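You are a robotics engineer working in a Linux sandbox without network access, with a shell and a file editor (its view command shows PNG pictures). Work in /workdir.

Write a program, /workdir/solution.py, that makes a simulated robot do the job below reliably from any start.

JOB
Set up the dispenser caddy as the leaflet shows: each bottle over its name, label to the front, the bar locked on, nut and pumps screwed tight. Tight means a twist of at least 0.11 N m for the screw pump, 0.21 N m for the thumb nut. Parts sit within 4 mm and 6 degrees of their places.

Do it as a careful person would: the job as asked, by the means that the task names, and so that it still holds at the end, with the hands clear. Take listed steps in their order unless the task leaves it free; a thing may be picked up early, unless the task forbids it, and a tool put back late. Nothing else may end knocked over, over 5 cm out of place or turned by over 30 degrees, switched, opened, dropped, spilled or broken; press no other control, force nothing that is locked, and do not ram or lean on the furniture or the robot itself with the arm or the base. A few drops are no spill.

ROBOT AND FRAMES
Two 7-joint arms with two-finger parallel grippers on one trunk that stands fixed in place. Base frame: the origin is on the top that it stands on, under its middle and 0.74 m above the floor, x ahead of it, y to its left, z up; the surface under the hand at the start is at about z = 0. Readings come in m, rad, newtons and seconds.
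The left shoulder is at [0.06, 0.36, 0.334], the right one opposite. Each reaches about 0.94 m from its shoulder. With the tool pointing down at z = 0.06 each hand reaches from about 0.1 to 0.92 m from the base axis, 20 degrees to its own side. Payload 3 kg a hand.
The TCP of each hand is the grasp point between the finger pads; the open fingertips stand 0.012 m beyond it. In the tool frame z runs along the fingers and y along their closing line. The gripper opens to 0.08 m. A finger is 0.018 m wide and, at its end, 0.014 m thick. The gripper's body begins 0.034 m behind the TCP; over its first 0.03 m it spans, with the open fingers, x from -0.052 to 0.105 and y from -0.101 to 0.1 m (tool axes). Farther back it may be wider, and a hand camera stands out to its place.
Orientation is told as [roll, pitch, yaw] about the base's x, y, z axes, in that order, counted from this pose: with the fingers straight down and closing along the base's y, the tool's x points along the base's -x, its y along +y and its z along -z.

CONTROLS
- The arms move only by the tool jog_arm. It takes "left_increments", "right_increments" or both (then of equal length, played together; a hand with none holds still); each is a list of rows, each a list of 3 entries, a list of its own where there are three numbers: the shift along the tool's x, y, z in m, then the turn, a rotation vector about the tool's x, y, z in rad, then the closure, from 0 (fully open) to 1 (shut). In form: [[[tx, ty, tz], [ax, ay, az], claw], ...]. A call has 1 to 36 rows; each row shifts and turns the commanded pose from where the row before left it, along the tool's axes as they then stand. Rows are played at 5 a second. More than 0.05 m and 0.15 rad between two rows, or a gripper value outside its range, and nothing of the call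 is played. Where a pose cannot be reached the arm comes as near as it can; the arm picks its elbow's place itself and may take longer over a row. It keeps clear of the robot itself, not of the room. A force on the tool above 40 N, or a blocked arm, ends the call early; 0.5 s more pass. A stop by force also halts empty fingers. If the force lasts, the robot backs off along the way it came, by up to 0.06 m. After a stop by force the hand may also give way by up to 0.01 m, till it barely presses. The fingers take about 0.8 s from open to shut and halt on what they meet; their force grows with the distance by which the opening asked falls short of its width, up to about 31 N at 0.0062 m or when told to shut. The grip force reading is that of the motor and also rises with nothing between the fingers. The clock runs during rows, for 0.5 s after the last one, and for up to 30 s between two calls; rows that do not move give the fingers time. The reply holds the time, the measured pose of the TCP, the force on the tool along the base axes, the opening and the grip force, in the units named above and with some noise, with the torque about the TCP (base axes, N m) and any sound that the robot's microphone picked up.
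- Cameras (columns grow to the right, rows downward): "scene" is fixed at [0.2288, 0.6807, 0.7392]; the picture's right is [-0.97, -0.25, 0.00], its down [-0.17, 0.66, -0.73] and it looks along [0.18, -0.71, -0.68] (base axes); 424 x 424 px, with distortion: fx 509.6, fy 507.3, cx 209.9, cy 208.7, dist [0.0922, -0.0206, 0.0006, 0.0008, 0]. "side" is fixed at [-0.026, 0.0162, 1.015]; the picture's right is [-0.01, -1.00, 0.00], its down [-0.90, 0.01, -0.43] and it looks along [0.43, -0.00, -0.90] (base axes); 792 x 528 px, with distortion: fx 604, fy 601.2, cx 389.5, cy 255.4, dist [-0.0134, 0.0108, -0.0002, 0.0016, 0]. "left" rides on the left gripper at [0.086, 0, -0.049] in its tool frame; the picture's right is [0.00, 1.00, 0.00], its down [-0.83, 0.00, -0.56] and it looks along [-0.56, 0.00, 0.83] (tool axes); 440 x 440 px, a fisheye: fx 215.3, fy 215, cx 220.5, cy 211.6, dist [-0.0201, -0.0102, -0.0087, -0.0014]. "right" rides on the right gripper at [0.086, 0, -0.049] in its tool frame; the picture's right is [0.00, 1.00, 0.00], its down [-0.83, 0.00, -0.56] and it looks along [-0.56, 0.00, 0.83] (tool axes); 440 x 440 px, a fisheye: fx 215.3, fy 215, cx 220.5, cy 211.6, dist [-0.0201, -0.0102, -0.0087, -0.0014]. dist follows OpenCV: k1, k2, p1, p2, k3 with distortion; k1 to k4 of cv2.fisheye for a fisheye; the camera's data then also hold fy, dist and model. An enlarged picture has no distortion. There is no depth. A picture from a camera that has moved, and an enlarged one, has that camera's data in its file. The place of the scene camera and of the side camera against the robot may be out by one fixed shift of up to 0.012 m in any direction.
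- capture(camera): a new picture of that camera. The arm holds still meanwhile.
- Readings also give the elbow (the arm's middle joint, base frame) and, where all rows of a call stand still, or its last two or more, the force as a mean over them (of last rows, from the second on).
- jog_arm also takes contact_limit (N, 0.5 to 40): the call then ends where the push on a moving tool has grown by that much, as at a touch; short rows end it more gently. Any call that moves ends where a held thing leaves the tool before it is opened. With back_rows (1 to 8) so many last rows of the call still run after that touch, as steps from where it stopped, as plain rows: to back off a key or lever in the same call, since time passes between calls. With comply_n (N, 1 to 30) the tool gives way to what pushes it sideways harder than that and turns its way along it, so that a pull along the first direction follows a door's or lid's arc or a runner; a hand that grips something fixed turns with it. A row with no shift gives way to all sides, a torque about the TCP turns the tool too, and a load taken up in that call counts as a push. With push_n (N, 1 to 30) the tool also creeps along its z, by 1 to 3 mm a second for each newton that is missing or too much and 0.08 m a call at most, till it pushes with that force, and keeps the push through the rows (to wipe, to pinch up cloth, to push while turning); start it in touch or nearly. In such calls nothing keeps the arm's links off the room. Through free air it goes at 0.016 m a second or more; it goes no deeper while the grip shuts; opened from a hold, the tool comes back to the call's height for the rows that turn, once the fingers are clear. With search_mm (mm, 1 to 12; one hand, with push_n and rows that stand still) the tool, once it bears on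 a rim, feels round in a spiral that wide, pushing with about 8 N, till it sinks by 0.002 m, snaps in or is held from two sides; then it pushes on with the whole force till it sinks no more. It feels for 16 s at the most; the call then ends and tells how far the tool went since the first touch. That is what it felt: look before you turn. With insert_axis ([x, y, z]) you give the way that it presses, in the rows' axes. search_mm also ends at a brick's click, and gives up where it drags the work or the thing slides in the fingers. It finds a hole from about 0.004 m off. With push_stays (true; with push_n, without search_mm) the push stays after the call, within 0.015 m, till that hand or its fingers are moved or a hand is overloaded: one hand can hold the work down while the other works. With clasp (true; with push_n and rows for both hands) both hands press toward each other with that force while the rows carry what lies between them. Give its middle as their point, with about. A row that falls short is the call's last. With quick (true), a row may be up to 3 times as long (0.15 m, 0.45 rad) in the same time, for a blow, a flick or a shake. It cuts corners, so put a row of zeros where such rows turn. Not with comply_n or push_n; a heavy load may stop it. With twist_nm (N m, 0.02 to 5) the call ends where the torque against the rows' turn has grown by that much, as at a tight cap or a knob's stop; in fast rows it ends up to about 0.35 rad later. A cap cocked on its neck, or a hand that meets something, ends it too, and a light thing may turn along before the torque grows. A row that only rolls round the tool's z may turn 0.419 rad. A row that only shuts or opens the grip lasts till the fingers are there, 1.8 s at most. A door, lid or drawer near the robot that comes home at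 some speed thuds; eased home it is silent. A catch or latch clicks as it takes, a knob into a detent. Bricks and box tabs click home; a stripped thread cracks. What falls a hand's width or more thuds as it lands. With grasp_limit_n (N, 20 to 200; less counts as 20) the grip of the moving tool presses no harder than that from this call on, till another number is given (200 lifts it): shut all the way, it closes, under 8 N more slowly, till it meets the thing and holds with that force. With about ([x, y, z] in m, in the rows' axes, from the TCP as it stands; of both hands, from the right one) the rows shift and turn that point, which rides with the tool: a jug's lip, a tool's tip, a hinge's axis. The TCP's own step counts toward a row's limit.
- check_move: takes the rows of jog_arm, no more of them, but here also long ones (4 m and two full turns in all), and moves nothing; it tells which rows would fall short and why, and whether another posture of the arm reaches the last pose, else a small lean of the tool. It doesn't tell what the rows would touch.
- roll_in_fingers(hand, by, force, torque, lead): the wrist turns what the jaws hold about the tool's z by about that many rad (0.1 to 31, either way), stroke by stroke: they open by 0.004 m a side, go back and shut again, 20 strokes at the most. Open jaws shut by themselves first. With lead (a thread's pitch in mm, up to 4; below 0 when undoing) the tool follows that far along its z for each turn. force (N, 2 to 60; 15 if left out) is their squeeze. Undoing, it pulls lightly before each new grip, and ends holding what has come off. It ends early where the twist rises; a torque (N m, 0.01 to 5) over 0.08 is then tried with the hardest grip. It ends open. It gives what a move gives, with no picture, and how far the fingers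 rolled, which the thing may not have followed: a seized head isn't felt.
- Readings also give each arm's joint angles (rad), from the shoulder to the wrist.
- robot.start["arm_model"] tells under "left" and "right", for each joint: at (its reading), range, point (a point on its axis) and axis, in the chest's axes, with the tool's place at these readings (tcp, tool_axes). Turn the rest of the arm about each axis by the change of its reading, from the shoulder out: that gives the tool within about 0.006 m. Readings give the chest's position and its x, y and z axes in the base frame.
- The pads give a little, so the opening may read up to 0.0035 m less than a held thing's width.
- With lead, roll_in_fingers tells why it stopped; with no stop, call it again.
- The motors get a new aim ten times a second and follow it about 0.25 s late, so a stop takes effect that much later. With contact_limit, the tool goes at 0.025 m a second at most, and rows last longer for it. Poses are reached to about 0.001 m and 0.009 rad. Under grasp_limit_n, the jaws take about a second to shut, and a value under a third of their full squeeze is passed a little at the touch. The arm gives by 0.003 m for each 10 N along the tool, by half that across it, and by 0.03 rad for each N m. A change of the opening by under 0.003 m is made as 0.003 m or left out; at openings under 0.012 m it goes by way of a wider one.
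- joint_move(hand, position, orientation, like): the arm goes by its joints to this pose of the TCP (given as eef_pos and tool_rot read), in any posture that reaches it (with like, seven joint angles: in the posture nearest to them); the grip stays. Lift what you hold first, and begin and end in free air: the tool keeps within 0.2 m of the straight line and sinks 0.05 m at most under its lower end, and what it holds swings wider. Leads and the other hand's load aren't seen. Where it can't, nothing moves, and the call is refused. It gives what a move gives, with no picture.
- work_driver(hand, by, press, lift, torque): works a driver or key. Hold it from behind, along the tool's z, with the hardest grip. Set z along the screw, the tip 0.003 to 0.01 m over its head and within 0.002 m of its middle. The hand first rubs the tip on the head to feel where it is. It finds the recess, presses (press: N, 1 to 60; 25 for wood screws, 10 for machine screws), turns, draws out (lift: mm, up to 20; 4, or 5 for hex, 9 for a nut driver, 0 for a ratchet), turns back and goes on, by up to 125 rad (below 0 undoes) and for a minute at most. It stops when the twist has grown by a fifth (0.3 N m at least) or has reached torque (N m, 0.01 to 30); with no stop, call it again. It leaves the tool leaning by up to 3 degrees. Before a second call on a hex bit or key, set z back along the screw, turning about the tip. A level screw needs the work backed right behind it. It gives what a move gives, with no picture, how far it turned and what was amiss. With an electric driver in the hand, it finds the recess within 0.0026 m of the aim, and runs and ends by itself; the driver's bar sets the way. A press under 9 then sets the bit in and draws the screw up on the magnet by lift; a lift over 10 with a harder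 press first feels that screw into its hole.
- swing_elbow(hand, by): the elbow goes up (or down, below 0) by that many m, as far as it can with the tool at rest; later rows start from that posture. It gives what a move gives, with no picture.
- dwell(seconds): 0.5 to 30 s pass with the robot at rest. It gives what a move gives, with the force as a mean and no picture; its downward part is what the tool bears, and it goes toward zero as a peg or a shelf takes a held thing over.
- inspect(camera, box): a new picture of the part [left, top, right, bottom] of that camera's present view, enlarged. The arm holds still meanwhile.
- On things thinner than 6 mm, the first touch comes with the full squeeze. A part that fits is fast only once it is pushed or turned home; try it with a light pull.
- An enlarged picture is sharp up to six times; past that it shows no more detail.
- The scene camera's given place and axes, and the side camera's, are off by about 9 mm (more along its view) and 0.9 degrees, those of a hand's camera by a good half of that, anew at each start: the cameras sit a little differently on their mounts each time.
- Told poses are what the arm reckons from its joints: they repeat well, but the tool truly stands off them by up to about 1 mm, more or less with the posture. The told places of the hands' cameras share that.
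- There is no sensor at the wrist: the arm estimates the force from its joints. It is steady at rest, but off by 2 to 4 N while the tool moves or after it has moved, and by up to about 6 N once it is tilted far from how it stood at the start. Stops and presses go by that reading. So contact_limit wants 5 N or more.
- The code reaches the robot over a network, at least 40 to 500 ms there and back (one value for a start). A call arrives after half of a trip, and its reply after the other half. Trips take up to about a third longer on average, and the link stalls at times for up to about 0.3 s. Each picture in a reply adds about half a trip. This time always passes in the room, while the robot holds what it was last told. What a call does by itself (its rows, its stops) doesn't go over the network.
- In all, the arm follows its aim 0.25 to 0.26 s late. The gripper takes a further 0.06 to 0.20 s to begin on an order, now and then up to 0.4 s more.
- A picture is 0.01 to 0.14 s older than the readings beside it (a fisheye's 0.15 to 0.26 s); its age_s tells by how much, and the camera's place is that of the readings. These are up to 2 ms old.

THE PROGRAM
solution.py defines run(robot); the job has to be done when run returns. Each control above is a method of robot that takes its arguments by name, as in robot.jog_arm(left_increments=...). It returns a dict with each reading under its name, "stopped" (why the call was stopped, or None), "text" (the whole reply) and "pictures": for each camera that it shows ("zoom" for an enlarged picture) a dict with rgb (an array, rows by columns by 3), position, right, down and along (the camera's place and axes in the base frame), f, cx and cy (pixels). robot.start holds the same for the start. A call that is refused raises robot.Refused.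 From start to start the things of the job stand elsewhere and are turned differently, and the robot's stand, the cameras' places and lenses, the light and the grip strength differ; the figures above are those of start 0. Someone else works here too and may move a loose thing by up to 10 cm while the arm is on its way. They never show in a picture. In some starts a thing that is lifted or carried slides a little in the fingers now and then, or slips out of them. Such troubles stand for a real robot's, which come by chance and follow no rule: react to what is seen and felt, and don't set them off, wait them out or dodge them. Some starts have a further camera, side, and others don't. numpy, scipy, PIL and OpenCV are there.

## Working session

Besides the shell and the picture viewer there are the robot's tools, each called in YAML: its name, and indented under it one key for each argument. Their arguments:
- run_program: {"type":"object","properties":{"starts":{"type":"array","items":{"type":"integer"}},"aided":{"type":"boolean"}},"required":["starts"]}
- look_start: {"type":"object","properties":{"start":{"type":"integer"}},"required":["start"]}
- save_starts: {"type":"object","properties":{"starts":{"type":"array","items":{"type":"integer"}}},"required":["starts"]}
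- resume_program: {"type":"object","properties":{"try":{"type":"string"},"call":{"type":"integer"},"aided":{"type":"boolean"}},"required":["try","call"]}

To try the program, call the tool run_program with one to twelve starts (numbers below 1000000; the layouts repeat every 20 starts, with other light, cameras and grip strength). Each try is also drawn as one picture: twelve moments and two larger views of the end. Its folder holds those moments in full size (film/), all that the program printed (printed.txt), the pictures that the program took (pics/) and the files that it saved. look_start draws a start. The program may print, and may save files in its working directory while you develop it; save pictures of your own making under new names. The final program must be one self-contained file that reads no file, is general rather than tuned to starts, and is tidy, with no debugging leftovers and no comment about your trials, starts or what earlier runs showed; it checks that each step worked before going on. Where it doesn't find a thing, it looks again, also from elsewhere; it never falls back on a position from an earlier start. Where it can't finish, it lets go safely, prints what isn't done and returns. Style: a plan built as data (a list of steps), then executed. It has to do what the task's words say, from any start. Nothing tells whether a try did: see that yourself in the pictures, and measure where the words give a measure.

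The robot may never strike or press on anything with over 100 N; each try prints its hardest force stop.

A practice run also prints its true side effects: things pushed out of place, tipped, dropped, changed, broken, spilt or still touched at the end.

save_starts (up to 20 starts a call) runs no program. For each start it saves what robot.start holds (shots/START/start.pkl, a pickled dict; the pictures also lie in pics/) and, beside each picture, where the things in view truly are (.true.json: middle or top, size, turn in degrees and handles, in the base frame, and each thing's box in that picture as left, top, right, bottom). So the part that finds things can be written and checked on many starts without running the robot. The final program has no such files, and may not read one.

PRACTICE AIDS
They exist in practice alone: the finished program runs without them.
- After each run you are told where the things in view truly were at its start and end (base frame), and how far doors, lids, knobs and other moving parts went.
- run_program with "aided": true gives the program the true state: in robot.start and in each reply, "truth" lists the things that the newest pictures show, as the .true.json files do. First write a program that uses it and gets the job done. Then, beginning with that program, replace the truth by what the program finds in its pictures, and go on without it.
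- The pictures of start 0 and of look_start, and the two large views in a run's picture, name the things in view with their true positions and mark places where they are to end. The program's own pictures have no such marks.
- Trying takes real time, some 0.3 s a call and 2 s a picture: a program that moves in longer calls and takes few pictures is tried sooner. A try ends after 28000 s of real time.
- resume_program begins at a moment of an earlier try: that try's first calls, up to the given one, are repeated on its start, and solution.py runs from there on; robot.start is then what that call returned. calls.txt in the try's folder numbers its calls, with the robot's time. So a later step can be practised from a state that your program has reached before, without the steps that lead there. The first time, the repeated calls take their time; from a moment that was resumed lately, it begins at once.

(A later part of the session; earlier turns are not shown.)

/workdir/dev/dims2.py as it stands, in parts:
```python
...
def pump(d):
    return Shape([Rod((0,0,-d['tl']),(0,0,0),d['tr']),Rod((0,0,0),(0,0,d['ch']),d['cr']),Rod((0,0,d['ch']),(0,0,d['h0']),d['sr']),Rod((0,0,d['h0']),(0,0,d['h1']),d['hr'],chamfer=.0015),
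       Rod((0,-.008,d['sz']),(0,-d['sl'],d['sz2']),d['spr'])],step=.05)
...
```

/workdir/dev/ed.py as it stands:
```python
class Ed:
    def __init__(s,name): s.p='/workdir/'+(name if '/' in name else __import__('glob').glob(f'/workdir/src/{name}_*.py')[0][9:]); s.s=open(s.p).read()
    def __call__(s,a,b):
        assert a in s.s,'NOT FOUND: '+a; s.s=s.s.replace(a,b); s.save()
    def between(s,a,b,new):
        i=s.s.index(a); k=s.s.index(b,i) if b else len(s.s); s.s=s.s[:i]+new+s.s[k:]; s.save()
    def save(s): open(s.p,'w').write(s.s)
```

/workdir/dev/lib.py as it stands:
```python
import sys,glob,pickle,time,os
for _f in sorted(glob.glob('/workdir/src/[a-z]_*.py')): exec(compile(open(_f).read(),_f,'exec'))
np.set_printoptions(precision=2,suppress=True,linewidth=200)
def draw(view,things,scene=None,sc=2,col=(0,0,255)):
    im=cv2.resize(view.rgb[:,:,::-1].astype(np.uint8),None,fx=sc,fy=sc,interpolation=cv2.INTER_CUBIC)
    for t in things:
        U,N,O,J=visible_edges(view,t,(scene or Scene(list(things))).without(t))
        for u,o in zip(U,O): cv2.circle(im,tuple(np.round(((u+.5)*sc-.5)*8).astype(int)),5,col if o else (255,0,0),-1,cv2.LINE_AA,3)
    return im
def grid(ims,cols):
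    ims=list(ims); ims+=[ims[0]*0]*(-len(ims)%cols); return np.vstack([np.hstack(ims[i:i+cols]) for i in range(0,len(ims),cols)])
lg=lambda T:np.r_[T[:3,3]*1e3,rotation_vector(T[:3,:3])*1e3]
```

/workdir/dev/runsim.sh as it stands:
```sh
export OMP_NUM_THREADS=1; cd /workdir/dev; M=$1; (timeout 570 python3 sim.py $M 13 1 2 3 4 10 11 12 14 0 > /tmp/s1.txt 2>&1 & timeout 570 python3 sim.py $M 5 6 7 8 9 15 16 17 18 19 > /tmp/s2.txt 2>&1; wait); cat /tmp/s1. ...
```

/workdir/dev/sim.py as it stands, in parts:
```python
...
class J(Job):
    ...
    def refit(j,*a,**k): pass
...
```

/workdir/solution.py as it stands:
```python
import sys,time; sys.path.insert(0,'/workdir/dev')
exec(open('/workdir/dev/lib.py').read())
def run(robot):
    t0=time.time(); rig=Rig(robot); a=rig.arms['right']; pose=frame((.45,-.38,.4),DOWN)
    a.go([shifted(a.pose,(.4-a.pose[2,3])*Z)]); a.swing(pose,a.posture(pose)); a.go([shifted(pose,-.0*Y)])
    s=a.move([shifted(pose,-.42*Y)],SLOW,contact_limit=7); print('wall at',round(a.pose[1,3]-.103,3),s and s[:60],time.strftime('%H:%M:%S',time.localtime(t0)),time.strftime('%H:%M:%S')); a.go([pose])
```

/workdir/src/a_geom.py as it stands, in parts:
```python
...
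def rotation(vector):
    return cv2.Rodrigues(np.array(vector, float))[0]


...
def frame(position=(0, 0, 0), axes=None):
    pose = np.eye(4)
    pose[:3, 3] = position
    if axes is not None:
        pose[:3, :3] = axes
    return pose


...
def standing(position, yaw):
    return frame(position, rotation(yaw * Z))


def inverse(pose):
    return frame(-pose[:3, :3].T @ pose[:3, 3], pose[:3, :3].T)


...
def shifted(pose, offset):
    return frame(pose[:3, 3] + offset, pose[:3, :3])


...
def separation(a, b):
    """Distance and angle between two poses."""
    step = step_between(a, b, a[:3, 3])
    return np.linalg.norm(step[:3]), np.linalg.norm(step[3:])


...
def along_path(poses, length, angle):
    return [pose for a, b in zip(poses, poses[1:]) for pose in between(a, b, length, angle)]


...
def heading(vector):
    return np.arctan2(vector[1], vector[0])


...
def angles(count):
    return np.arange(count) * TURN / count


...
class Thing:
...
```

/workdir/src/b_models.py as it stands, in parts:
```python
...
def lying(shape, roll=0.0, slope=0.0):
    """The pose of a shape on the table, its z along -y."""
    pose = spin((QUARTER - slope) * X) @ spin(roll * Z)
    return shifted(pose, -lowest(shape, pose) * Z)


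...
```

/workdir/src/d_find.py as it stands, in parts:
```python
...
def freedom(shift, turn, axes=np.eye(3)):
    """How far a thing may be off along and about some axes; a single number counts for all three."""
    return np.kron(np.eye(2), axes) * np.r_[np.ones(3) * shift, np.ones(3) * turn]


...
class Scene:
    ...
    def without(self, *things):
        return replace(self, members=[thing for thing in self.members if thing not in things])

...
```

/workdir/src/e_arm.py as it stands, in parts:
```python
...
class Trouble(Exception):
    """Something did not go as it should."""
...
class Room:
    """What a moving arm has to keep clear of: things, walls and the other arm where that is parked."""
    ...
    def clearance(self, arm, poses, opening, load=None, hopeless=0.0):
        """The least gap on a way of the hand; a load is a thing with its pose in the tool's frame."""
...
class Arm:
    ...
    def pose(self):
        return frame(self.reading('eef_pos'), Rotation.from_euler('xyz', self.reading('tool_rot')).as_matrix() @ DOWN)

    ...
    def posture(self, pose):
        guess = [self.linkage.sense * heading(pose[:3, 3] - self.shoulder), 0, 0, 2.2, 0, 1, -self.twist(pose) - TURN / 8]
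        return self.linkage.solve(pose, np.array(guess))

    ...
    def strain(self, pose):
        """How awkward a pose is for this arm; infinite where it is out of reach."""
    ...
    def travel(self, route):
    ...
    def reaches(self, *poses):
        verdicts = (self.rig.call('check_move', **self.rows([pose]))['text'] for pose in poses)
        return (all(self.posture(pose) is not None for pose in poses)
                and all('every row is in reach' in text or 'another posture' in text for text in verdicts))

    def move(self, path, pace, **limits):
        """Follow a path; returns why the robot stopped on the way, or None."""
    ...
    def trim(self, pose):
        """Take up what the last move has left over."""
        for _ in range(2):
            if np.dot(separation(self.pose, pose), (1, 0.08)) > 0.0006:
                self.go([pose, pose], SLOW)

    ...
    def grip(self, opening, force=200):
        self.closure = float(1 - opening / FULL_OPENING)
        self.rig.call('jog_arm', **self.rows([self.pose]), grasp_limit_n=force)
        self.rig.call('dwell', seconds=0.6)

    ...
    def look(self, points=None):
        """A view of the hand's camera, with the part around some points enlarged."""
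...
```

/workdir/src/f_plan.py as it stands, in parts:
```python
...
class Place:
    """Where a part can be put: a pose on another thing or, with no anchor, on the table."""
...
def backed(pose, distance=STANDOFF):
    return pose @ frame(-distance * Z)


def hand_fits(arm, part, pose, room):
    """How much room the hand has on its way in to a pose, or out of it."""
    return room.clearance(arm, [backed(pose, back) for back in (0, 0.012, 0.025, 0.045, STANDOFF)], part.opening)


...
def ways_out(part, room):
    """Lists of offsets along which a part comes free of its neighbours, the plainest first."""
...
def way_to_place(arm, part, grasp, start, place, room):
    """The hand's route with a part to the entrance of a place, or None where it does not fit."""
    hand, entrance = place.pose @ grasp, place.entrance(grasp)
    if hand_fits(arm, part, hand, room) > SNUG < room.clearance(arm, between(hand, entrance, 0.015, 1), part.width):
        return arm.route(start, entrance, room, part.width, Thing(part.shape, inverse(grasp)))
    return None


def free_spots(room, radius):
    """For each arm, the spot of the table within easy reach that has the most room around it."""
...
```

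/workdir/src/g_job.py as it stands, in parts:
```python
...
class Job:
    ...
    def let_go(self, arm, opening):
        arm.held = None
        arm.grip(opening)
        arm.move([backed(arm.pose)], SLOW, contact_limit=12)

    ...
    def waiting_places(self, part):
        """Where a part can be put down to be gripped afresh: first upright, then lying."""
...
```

View /workdir/v/a.png

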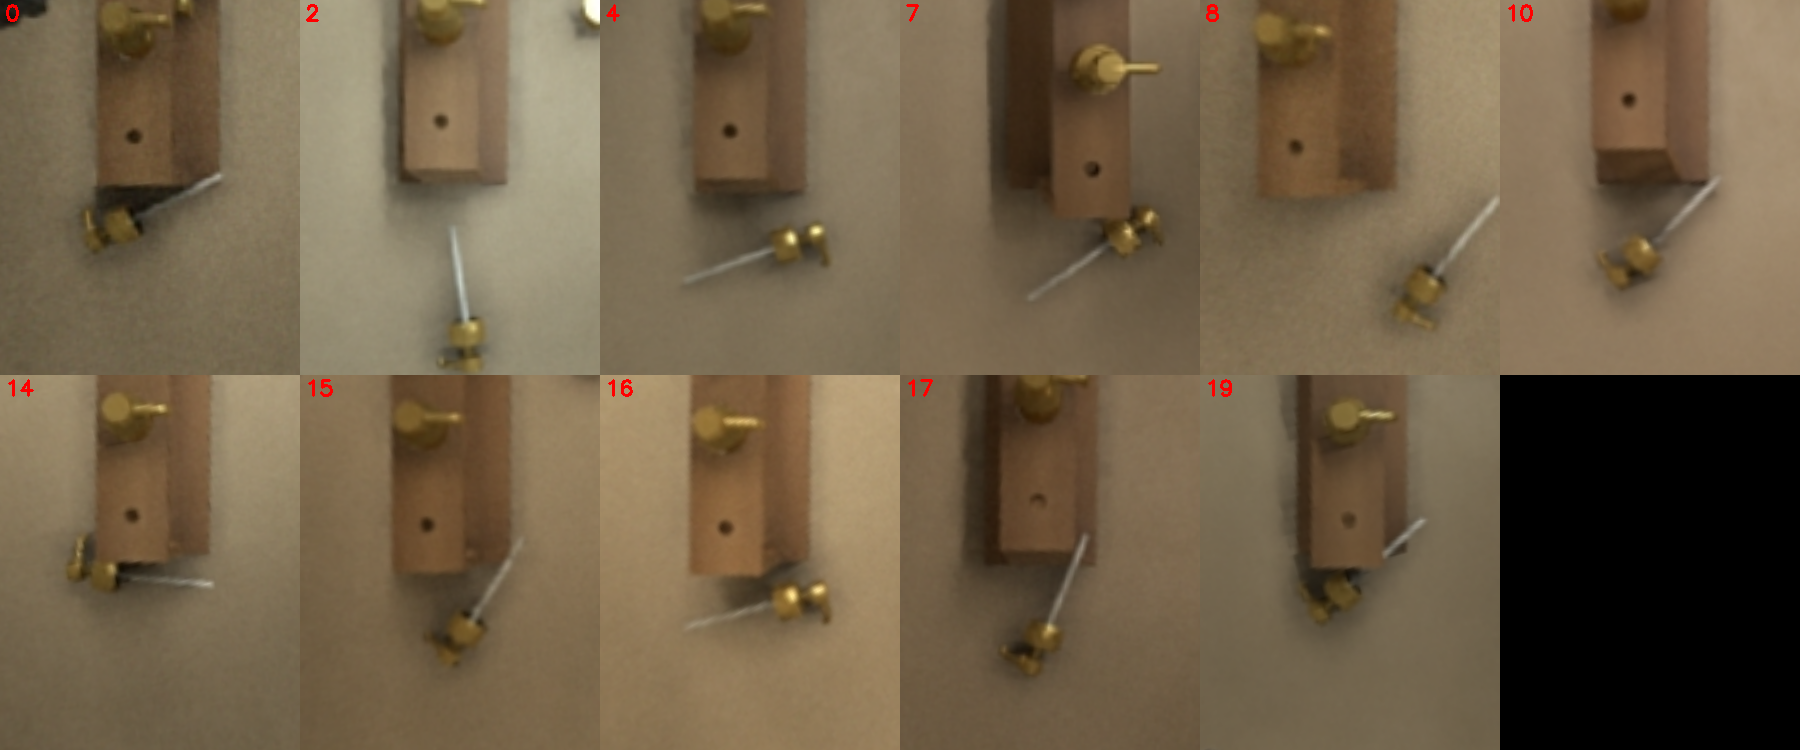

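```bash
cd /workdir/dev
python3 - <<'E'
from ed import Ed
e=Ed('a'); e("import itertools\n","import heapq\nimport itertools\n")
e=Ed('b')
e.between("    width: float = 0.0 ","def lying",'''    girth: float = 0.0          # its width between the fingers then
    length: float = 0.0         # the length, up from its z = 0, over which it can also be pinched end to end
    tries: int = 0              # how often it has been reached for

    def width(self, grasp):
        return self.length if abs(grasp[2, 1]) > 0.7 else self.girth

    def opening(self, grasp):
        return self.width(grasp) + FINGER_ROOM


''')
e(" width=2 *"," girth=2 *"); e("width=0.038","girth=0.038"); e("width=0.03)","girth=0.03)"); e("width=0.0295","girth=0.0295, length=0.041")
e("SHOULDERS =","FINGER_ROOM = 0.011\nSHOULDERS =")
e=Ed('e')
e("abs(self.opening - item.width)","abs(self.opening - item.width(self.grasp))")
e=Ed('f')
e("    aside: float = 0.0 ","    cost: float = 0.0           # how awkward it is to go on from here\n    aside: float = 0.0 ")
e.between("def hand_fits","def ways_out",'''def hand_fits(arm, pose, opening, room):
    """How much room the hand has on its way in to a pose, or out of it."""
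    return room.clearance(arm, [backed(pose, back) for back in (0, 0.012, 0.025, 0.045, STANDOFF)], opening)


def cramp(gap):
    return max(0.008 - gap, 0) / 0.006 if gap > SNUG else np.inf


def holds_on(part, pose):
    """For each direction from which the hand can come at a part: costs and grasps, the hand's poses in its frame."""
    up, holds = pose[2, :3], []
    first = heading(up) if part.sides > 4 and abs(up[2]) < 0.98 else 0.0
    for side, lean in itertools.product(first + angles(part.sides), angles(24)):
        axes = rotation(side * Z) @ rotation(lean * Y) @ DOWN
        holds.append([(0.3 * rank + 40 * back, backed(frame(spot, axes), back))
                      for rank, spot in enumerate(part.spots) for back in (0, 0.0025, 0.005, 0.0095)])
    for side, end in itertools.product(first + angles(24 * bool(part.length)), (QUARTER, -QUARTER)):
        holds.append([(3, backed(frame(part.length / 2 * Z, rotation(side * Z) @ rotation(end * X)), 0.0163))])
    return [[(cost + 4 * abs(up @ grasp[:3, 1]), grasp) for cost, grasp in group] for group in holds
            if up @ group[0][1][:3, 2] < -0.55 and abs(up @ group[0][1][:3, 1]) < 0.6]


def cheapest_first(options, refine):
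    """Refine options, each a cost and more, into variants that cost no less; yields these from the cheapest on."""
    waiting, count = [], itertools.count()
    for option in sorted(options, key=lambda option: option[0]) + [(np.inf,)]:
        while waiting and waiting[0][0] <= option[0]:
            yield heapq.heappop(waiting)[2]
        if option[0] == np.inf:
            return
        for variant in refine(*option):
            if variant[0] < np.inf:
                heapq.heappush(waiting, (variant[0], next(count), variant))


''')
e.between("    if hand_fits(arm, part, hand, room) > SNUG","    return None",'''    gap = room.clearance(arm, between(hand, entrance, 0.015, 1), part.width(grasp))
    if min(gap, hand_fits(arm, hand, part.opening(grasp), room)) > SNUG:
        return arm.route(start, entrance, room, part.width(grasp), Thing(part.shape, inverse(grasp)))
''')
e=Ed('g')
e("self.bar_seat = Place(frame((BAR_MIDDLE, 0, POST_TOP)), self.caddy, (0.05, 0.032), aside=0.06)","self.bar_seat = Place(frame((BAR_MIDDLE, 0, POST_TOP)), self.caddy, (0.05, 0.032), aside=0.06)")
e.between("    def let_go","    # looking",'''    def let_go(self, arm):
        arm.held = None
        arm.grip(min(arm.opening + FINGER_ROOM, FULL_OPENING))
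        arm.move([backed(arm.pose)], SLOW, contact_limit=12)

''')
e.between("    def waiting_places","    def take_aim",'''    def waiting_places(self, part, goals):
        """Where a part can be put down to be gripped afresh for its goals: first upright, then lying."""
        room = Room(self.scene.without(part))
        spots = [standing(spot, yaw) for spot in free_spots(room, part.shape.radius + 0.01) for yaw in angles(12)]
        upright = [Place(spot) for spot in spots]
        if part in self.pumps:
            upright = [hole for hole in self.holes if room.gap(Thing(part.shape, shifted(hole.pose, 0.005 * Z))) > -0.001]
        flat = [Place(spot @ rest @ same) for spot in spots[::2] for rest in part.rests for same in part.same
                if abs(rest[2, 2]) < 0.5]
        final = [(arm.strain(goal.pose @ grasp), arm, grasp, goal) for goal in goals for arm in self.arms
                 for (_, grasp), *_ in holds_on(part, goal.pose) if grasp[2, 2] < -0.8]
        final = [(cost + cramp(hand_fits(arm, goal.pose @ grasp, part.opening(grasp), room)), arm, grasp)
                 for cost, arm, grasp, goal in sorted(final, key=lambda option: option[0])[:40]]
        slanted = [(0, arm, frame(part.spots[0], rotation(side * Z) @ rotation(lean * Y) @ DOWN))
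                   for arm in self.arms for side in angles(part.sides) for lean in (-TURN / 8, TURN / 8)]
        for places, onward in ((upright, final), (flat, slanted)):
            for place in places:
                hands = [(cost, arm, place.pose @ grasp) for cost, arm, grasp in onward if cost < np.inf]
                place.cost = min([cost + arm.strain(hand) for cost, arm, hand in hands
                                  if abs(hand[2, 1]) < 0.3 and hand[2, 0] > -0.3] + [30])
        return [upright, flat]

    def plan_pick(self, part, levels):
        """Arm, grasp, route and way out for taking a part so that it can go to a place of the earliest level."""
        room, rest = Room(self.scene), Room(self.scene.without(part))
        holds, ways = holds_on(part, part.pose), list(itertools.islice(ways_out(part, rest), 5))
        starts = [(arm.strain(part.pose @ group[0][1]) + 0.2 * (arm is not self.busy), arm, i)
                  for arm in self.arms for i, group in enumerate(holds)]

        @lru_cache(None)
        def leaving(arm, i, k):
            grasp = holds[i][k][1]
            hand = part.pose @ grasp
            cost = cramp(hand_fits(arm, hand, part.opening(grasp), room))
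            for way in ways if cost < np.inf and arm.posture(hand) is not None else ():
                poses = along_path([shifted(hand, offset) for offset in [0 * Z] + way], 0.012, 1)
                if rest.clearance(arm, poses, part.width(grasp)) > SNUG:
                    return cost, way, arm.route(arm.pose, backed(hand), room, part.opening(grasp))
            return np.inf, None, None

        def variants(cost, arm, i, place):
            for k, (extra, grasp) in enumerate(holds[i]):
                tight, way, route = leaving(arm, i, k)
                if route:
                    tight += cramp(hand_fits(arm, place.pose @ grasp, part.opening(grasp), rest))
                    yield cost + extra + tight, arm, grasp, route, way, place
                    if tight == 0:
                        return

        for places in levels:
            options = [(cost + arm.strain(place.pose @ holds[i][0][1]) + place.cost, arm, i, place)
                       for cost, arm, i in starts if cost < np.inf for place in places]
            for _, arm, grasp, route, way, place in itertools.islice(cheapest_first(options, variants), 40):
                lifted = shifted(part.pose @ grasp, way[-1])
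                if way_to_place(arm, part, grasp, lifted, place, rest):
                    self.use(arm)
                    if arm.reaches(part.pose @ grasp, lifted, place.pose @ grasp):
                        return arm, grasp, way
        raise Trouble(f'there is no way to take the {part.name} and put it down')

    def take(self, arm, part, grasp, play=RESTING, force=200):
        """Go to a part, make sure of it with a last look and shut the fingers on it."""
        arm.grip(part.opening(grasp))
        self.travel(arm, backed(part.pose @ grasp))
        self.refit(part, arm.look(part.corners), play)
        hand = part.pose @ grasp
        if not arm.move([backed(hand, STANDOFF - 0.005), backed(hand, 0.01), hand], SLOW, contact_limit=12):
            arm.trim(hand)
        if separation(arm.pose, hand)[0] > 0.003:
            raise Trouble(f'the fingers met something on their way to the {part.name}')
        arm.grip(0, force)
        if abs(arm.opening - part.width(grasp)) > 0.004:
            raise Trouble(f'the fingers did not close on the {part.name}')
        arm.held, arm.grasp = part, inverse(part.pose) @ arm.pose

''')
e('''        spins = 0.1 * (part.sides > 4) + 0.005
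        self.refit(part, view, freedom((0.003, 0.0003, 0.003), (0.005, 0.1, spins), arm.pose[:3, :3]), 0.04)
''','''        play = freedom((0.003, 0.0005, 0.003), (0.008, 0.08, 0.008), arm.pose[:3, :3])
        if part.sides > 4 and part.width(arm.grasp) == part.girth:
            play[3:, 5] = 0.12 * part.pose[:3, 2]
        self.refit(part, view, play, 0.04)
''')
e("hand_fits(arm, part, hand(0 * Z), room)","hand_fits(arm, hand(0 * Z), part.opening(arm.grasp), room)")
e("key=lambda p: arm.strain(p.pose @ arm.grasp))","key=lambda p: arm.strain(p.pose @ arm.grasp) + p.cost)")
e("return self.let_go(arm, part.opening)","return self.let_go(arm)")
e("self.waiting_places(part)\n            arm, grasp, route, way_out","self.waiting_places(part, places)\n            arm, grasp, way_out")
e("self.take(arm, part, grasp, route)","self.take(arm, part, grasp)")
e("room.clearance(arm, poses, part.opening) > SNUG","room.clearance(arm, poses, part.opening(grasp)) > SNUG")
e("Room(self.scene), part.opening)","Room(self.scene), part.opening(grasp))")
e("self.take(arm, part, grasp, route, freedom","self.take(arm, part, grasp, freedom")
e("arm.grip(self.nut.opening)","arm.grip(self.nut.girth + FINGER_ROOM)")
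e("        self.let_go(arm, self.nut.opening)\n","        arm.move([backed(arm.pose)], SLOW, contact_limit=12)\n")
e("self.let_go(arm, pump.opening)","self.let_go(arm)")
e("self.let_go(arm, part.opening)","self.let_go(arm)")
e("self.waiting_places(part))","self.waiting_places(part, []))")
e("self.let_go(arm, min(max(arm.opening, 0.03) + 0.011, FULL_OPENING))","self.let_go(arm)")
e=Ed('f')
e("            yield spots[np.argmax(gaps)], heading(spots[np.argmax(gaps)] - shoulder)","            yield spots[np.argmax(gaps)]")
e=Ed('dev/sim.py')
e("w=a.held.width if a.held else s.target.width","w=a.held.width(a.grasp) if a.held else s.target")
e("j.rig.robot.target=part;","j.rig.robot.target=part.width(grasp);")
e("j.let_go(arm,pump.opening)","j.let_go(arm)")
e("('/slide' if len(r[3])>1 else '')","('/slide' if len(r[2])>1 else '')+('/LEN' if abs(r[1][2,1])>.7 else '')")
e('''            P=standing(0*Z,rng.uniform(0,TURN))@it.rests[rng.integers(2)];''','''            rest=it.rests[rng.integers(2)]; P=standing(0*Z,np.radians(t.get('yaw',0))-heading(rest[:3,0]) if k<20 and not move else rng.uniform(0,TURN))@rest;''')
e("if room.gap(it)>.002","if room.gap(it)>.0005")
e=Ed('dev/harness.py'); e("r[3][-1]","r[2][-1]")
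E
bash runsim.sh
```

```text
13 OK 109s calls 294 wall 0.14 sham:l30>cadd30 cond:r15>cadd15 body:r15>cadd15 bar:r15>cadd15 nut:r15>cadd15 pump:r0>sham0 rrrrr pump:r0>cond0 rrrrr pump:r0(38s)>body0 rrrrr
1 TROUBLE screw a pump tight on the: the pump does not stay in its place 267s calls 345 wall 0.05 sham:l45>TABLE45 sham:l15>cadd15 cond:l45>cadd45 body:l0>cadd0 bar:l0>cadd0 nut:l0(65s)>cadd0 pump:l15>sham15 lllll pump:l0(17s)>cond0 lllll pump:r30/LEN>TABLE30 pump:r0(19s)>TABLE0 pump:r0(18s)>TABLE0 pump:r0(19s)>TABLE0 pump:r0(18
2 OK 149s calls 354 wall 0.09 sham:l45>cadd45 cond:r45(26s)>TABLE45 cond:l15>cadd15 body:r15>cadd15 bar:r0>cadd0 nut:l0(29s)>cadd0 pump:r15>sham15 rrrrr pump:r0>cond0 rrrrr pump:r30>pump60 pump:r0>body0 rrrrr
5 OK 195s calls 299 wall 0.11 sham:l0>cadd0 cond:l30(19s)>cadd30 body:l0>cadd0 bar:l15>cadd15 nut:l0(85s)>cadd0 pump:l0>sham0 lllll pump:l0(19s)>cond0 lllll pump:r45>body45 rrrrr
6 OK 122s calls 340 wall 0.06 sham:r15>cadd15 cond:r15>cadd15 body:l0>cadd0 bar:l0>cadd0 nut:l15>cadd15 pump:r15(20s)>sham15 rrrrr pump:r15>cond15 rrrrr pump:r30>TABLE30 pump:r30>pump60 pump:r15>body15 rrrrr
7 TROUBLE lay the bar over the neck: there is no way to take the bar and put it down 57s calls 89 wall 0.24 sham:l45>cadd45 cond:r15>cadd15 body:r0>cadd0
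8 OK 97s calls 317 wall 0.07 sham:l15>cadd15 cond:l15>cadd15 body:l0>cadd0 bar:l0>cadd0 nut:r30(17s)>cadd30 pump:r0>sham0 rrrrr pump:r0>cond0 rrrrr pump:r45>pump45 pump:r0>body0 rrrrr
9 OK 83s calls 300 wall 0.13 sham:l30>cadd30 cond:r15>cadd15 body:r15>cadd15 bar:l0(21s)>cadd0 nut:l15>cadd15 pump:r15>sham15 rrrrr pump:r15>cond15 rrrrr pump:r15>body15 rrrrr
```

```bash
cd /workdir && wc -l src/*.py dev/*.py && cat build.sh
```

```text
   271 src/a_geom.py
   159 src/b_models.py
   320 src/c_vision.py
   167 src/d_find.py
   285 src/e_arm.py
   126 src/f_plan.py
   492 src/g_job.py
    95 dev/base.py
    36 dev/bench.py
    17 dev/bench2.py
    36 dev/cls.py
    35 dev/col.py
    36 dev/col2.py
    19 dev/d1.py
    15 dev/d2.py
    70 dev/dims.py
    23 dev/dims2.py
     9 dev/dims3.py
     7 dev/ed.py
   112 dev/harness.py
    28 dev/kin.py
    12 dev/lib.py
    11 dev/mont.py
    85 dev/sim.py
    18 dev/t1.py
     9 dev/t2.py
    11 dev/t3.py
    23 dev/t4.py
     7 dev/t5.py
    29 dev/t6.py
    10 dev/t7.py
    24 dev/t8.py
    11 dev/t9.py
  2608 total
#!/bin/bash
# build.sh [final]
cd /workdir; cat src/[a-z]_*.py > solution.py
[ "$1" = final ] || printf "\n\nimport sys; sys.path.insert(0,'/workdir/dev'); import harness; run = harness.wrapped(globals())\n" >> solution.py
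python3 -m py_compile solution.py && wc -l solution.py
```

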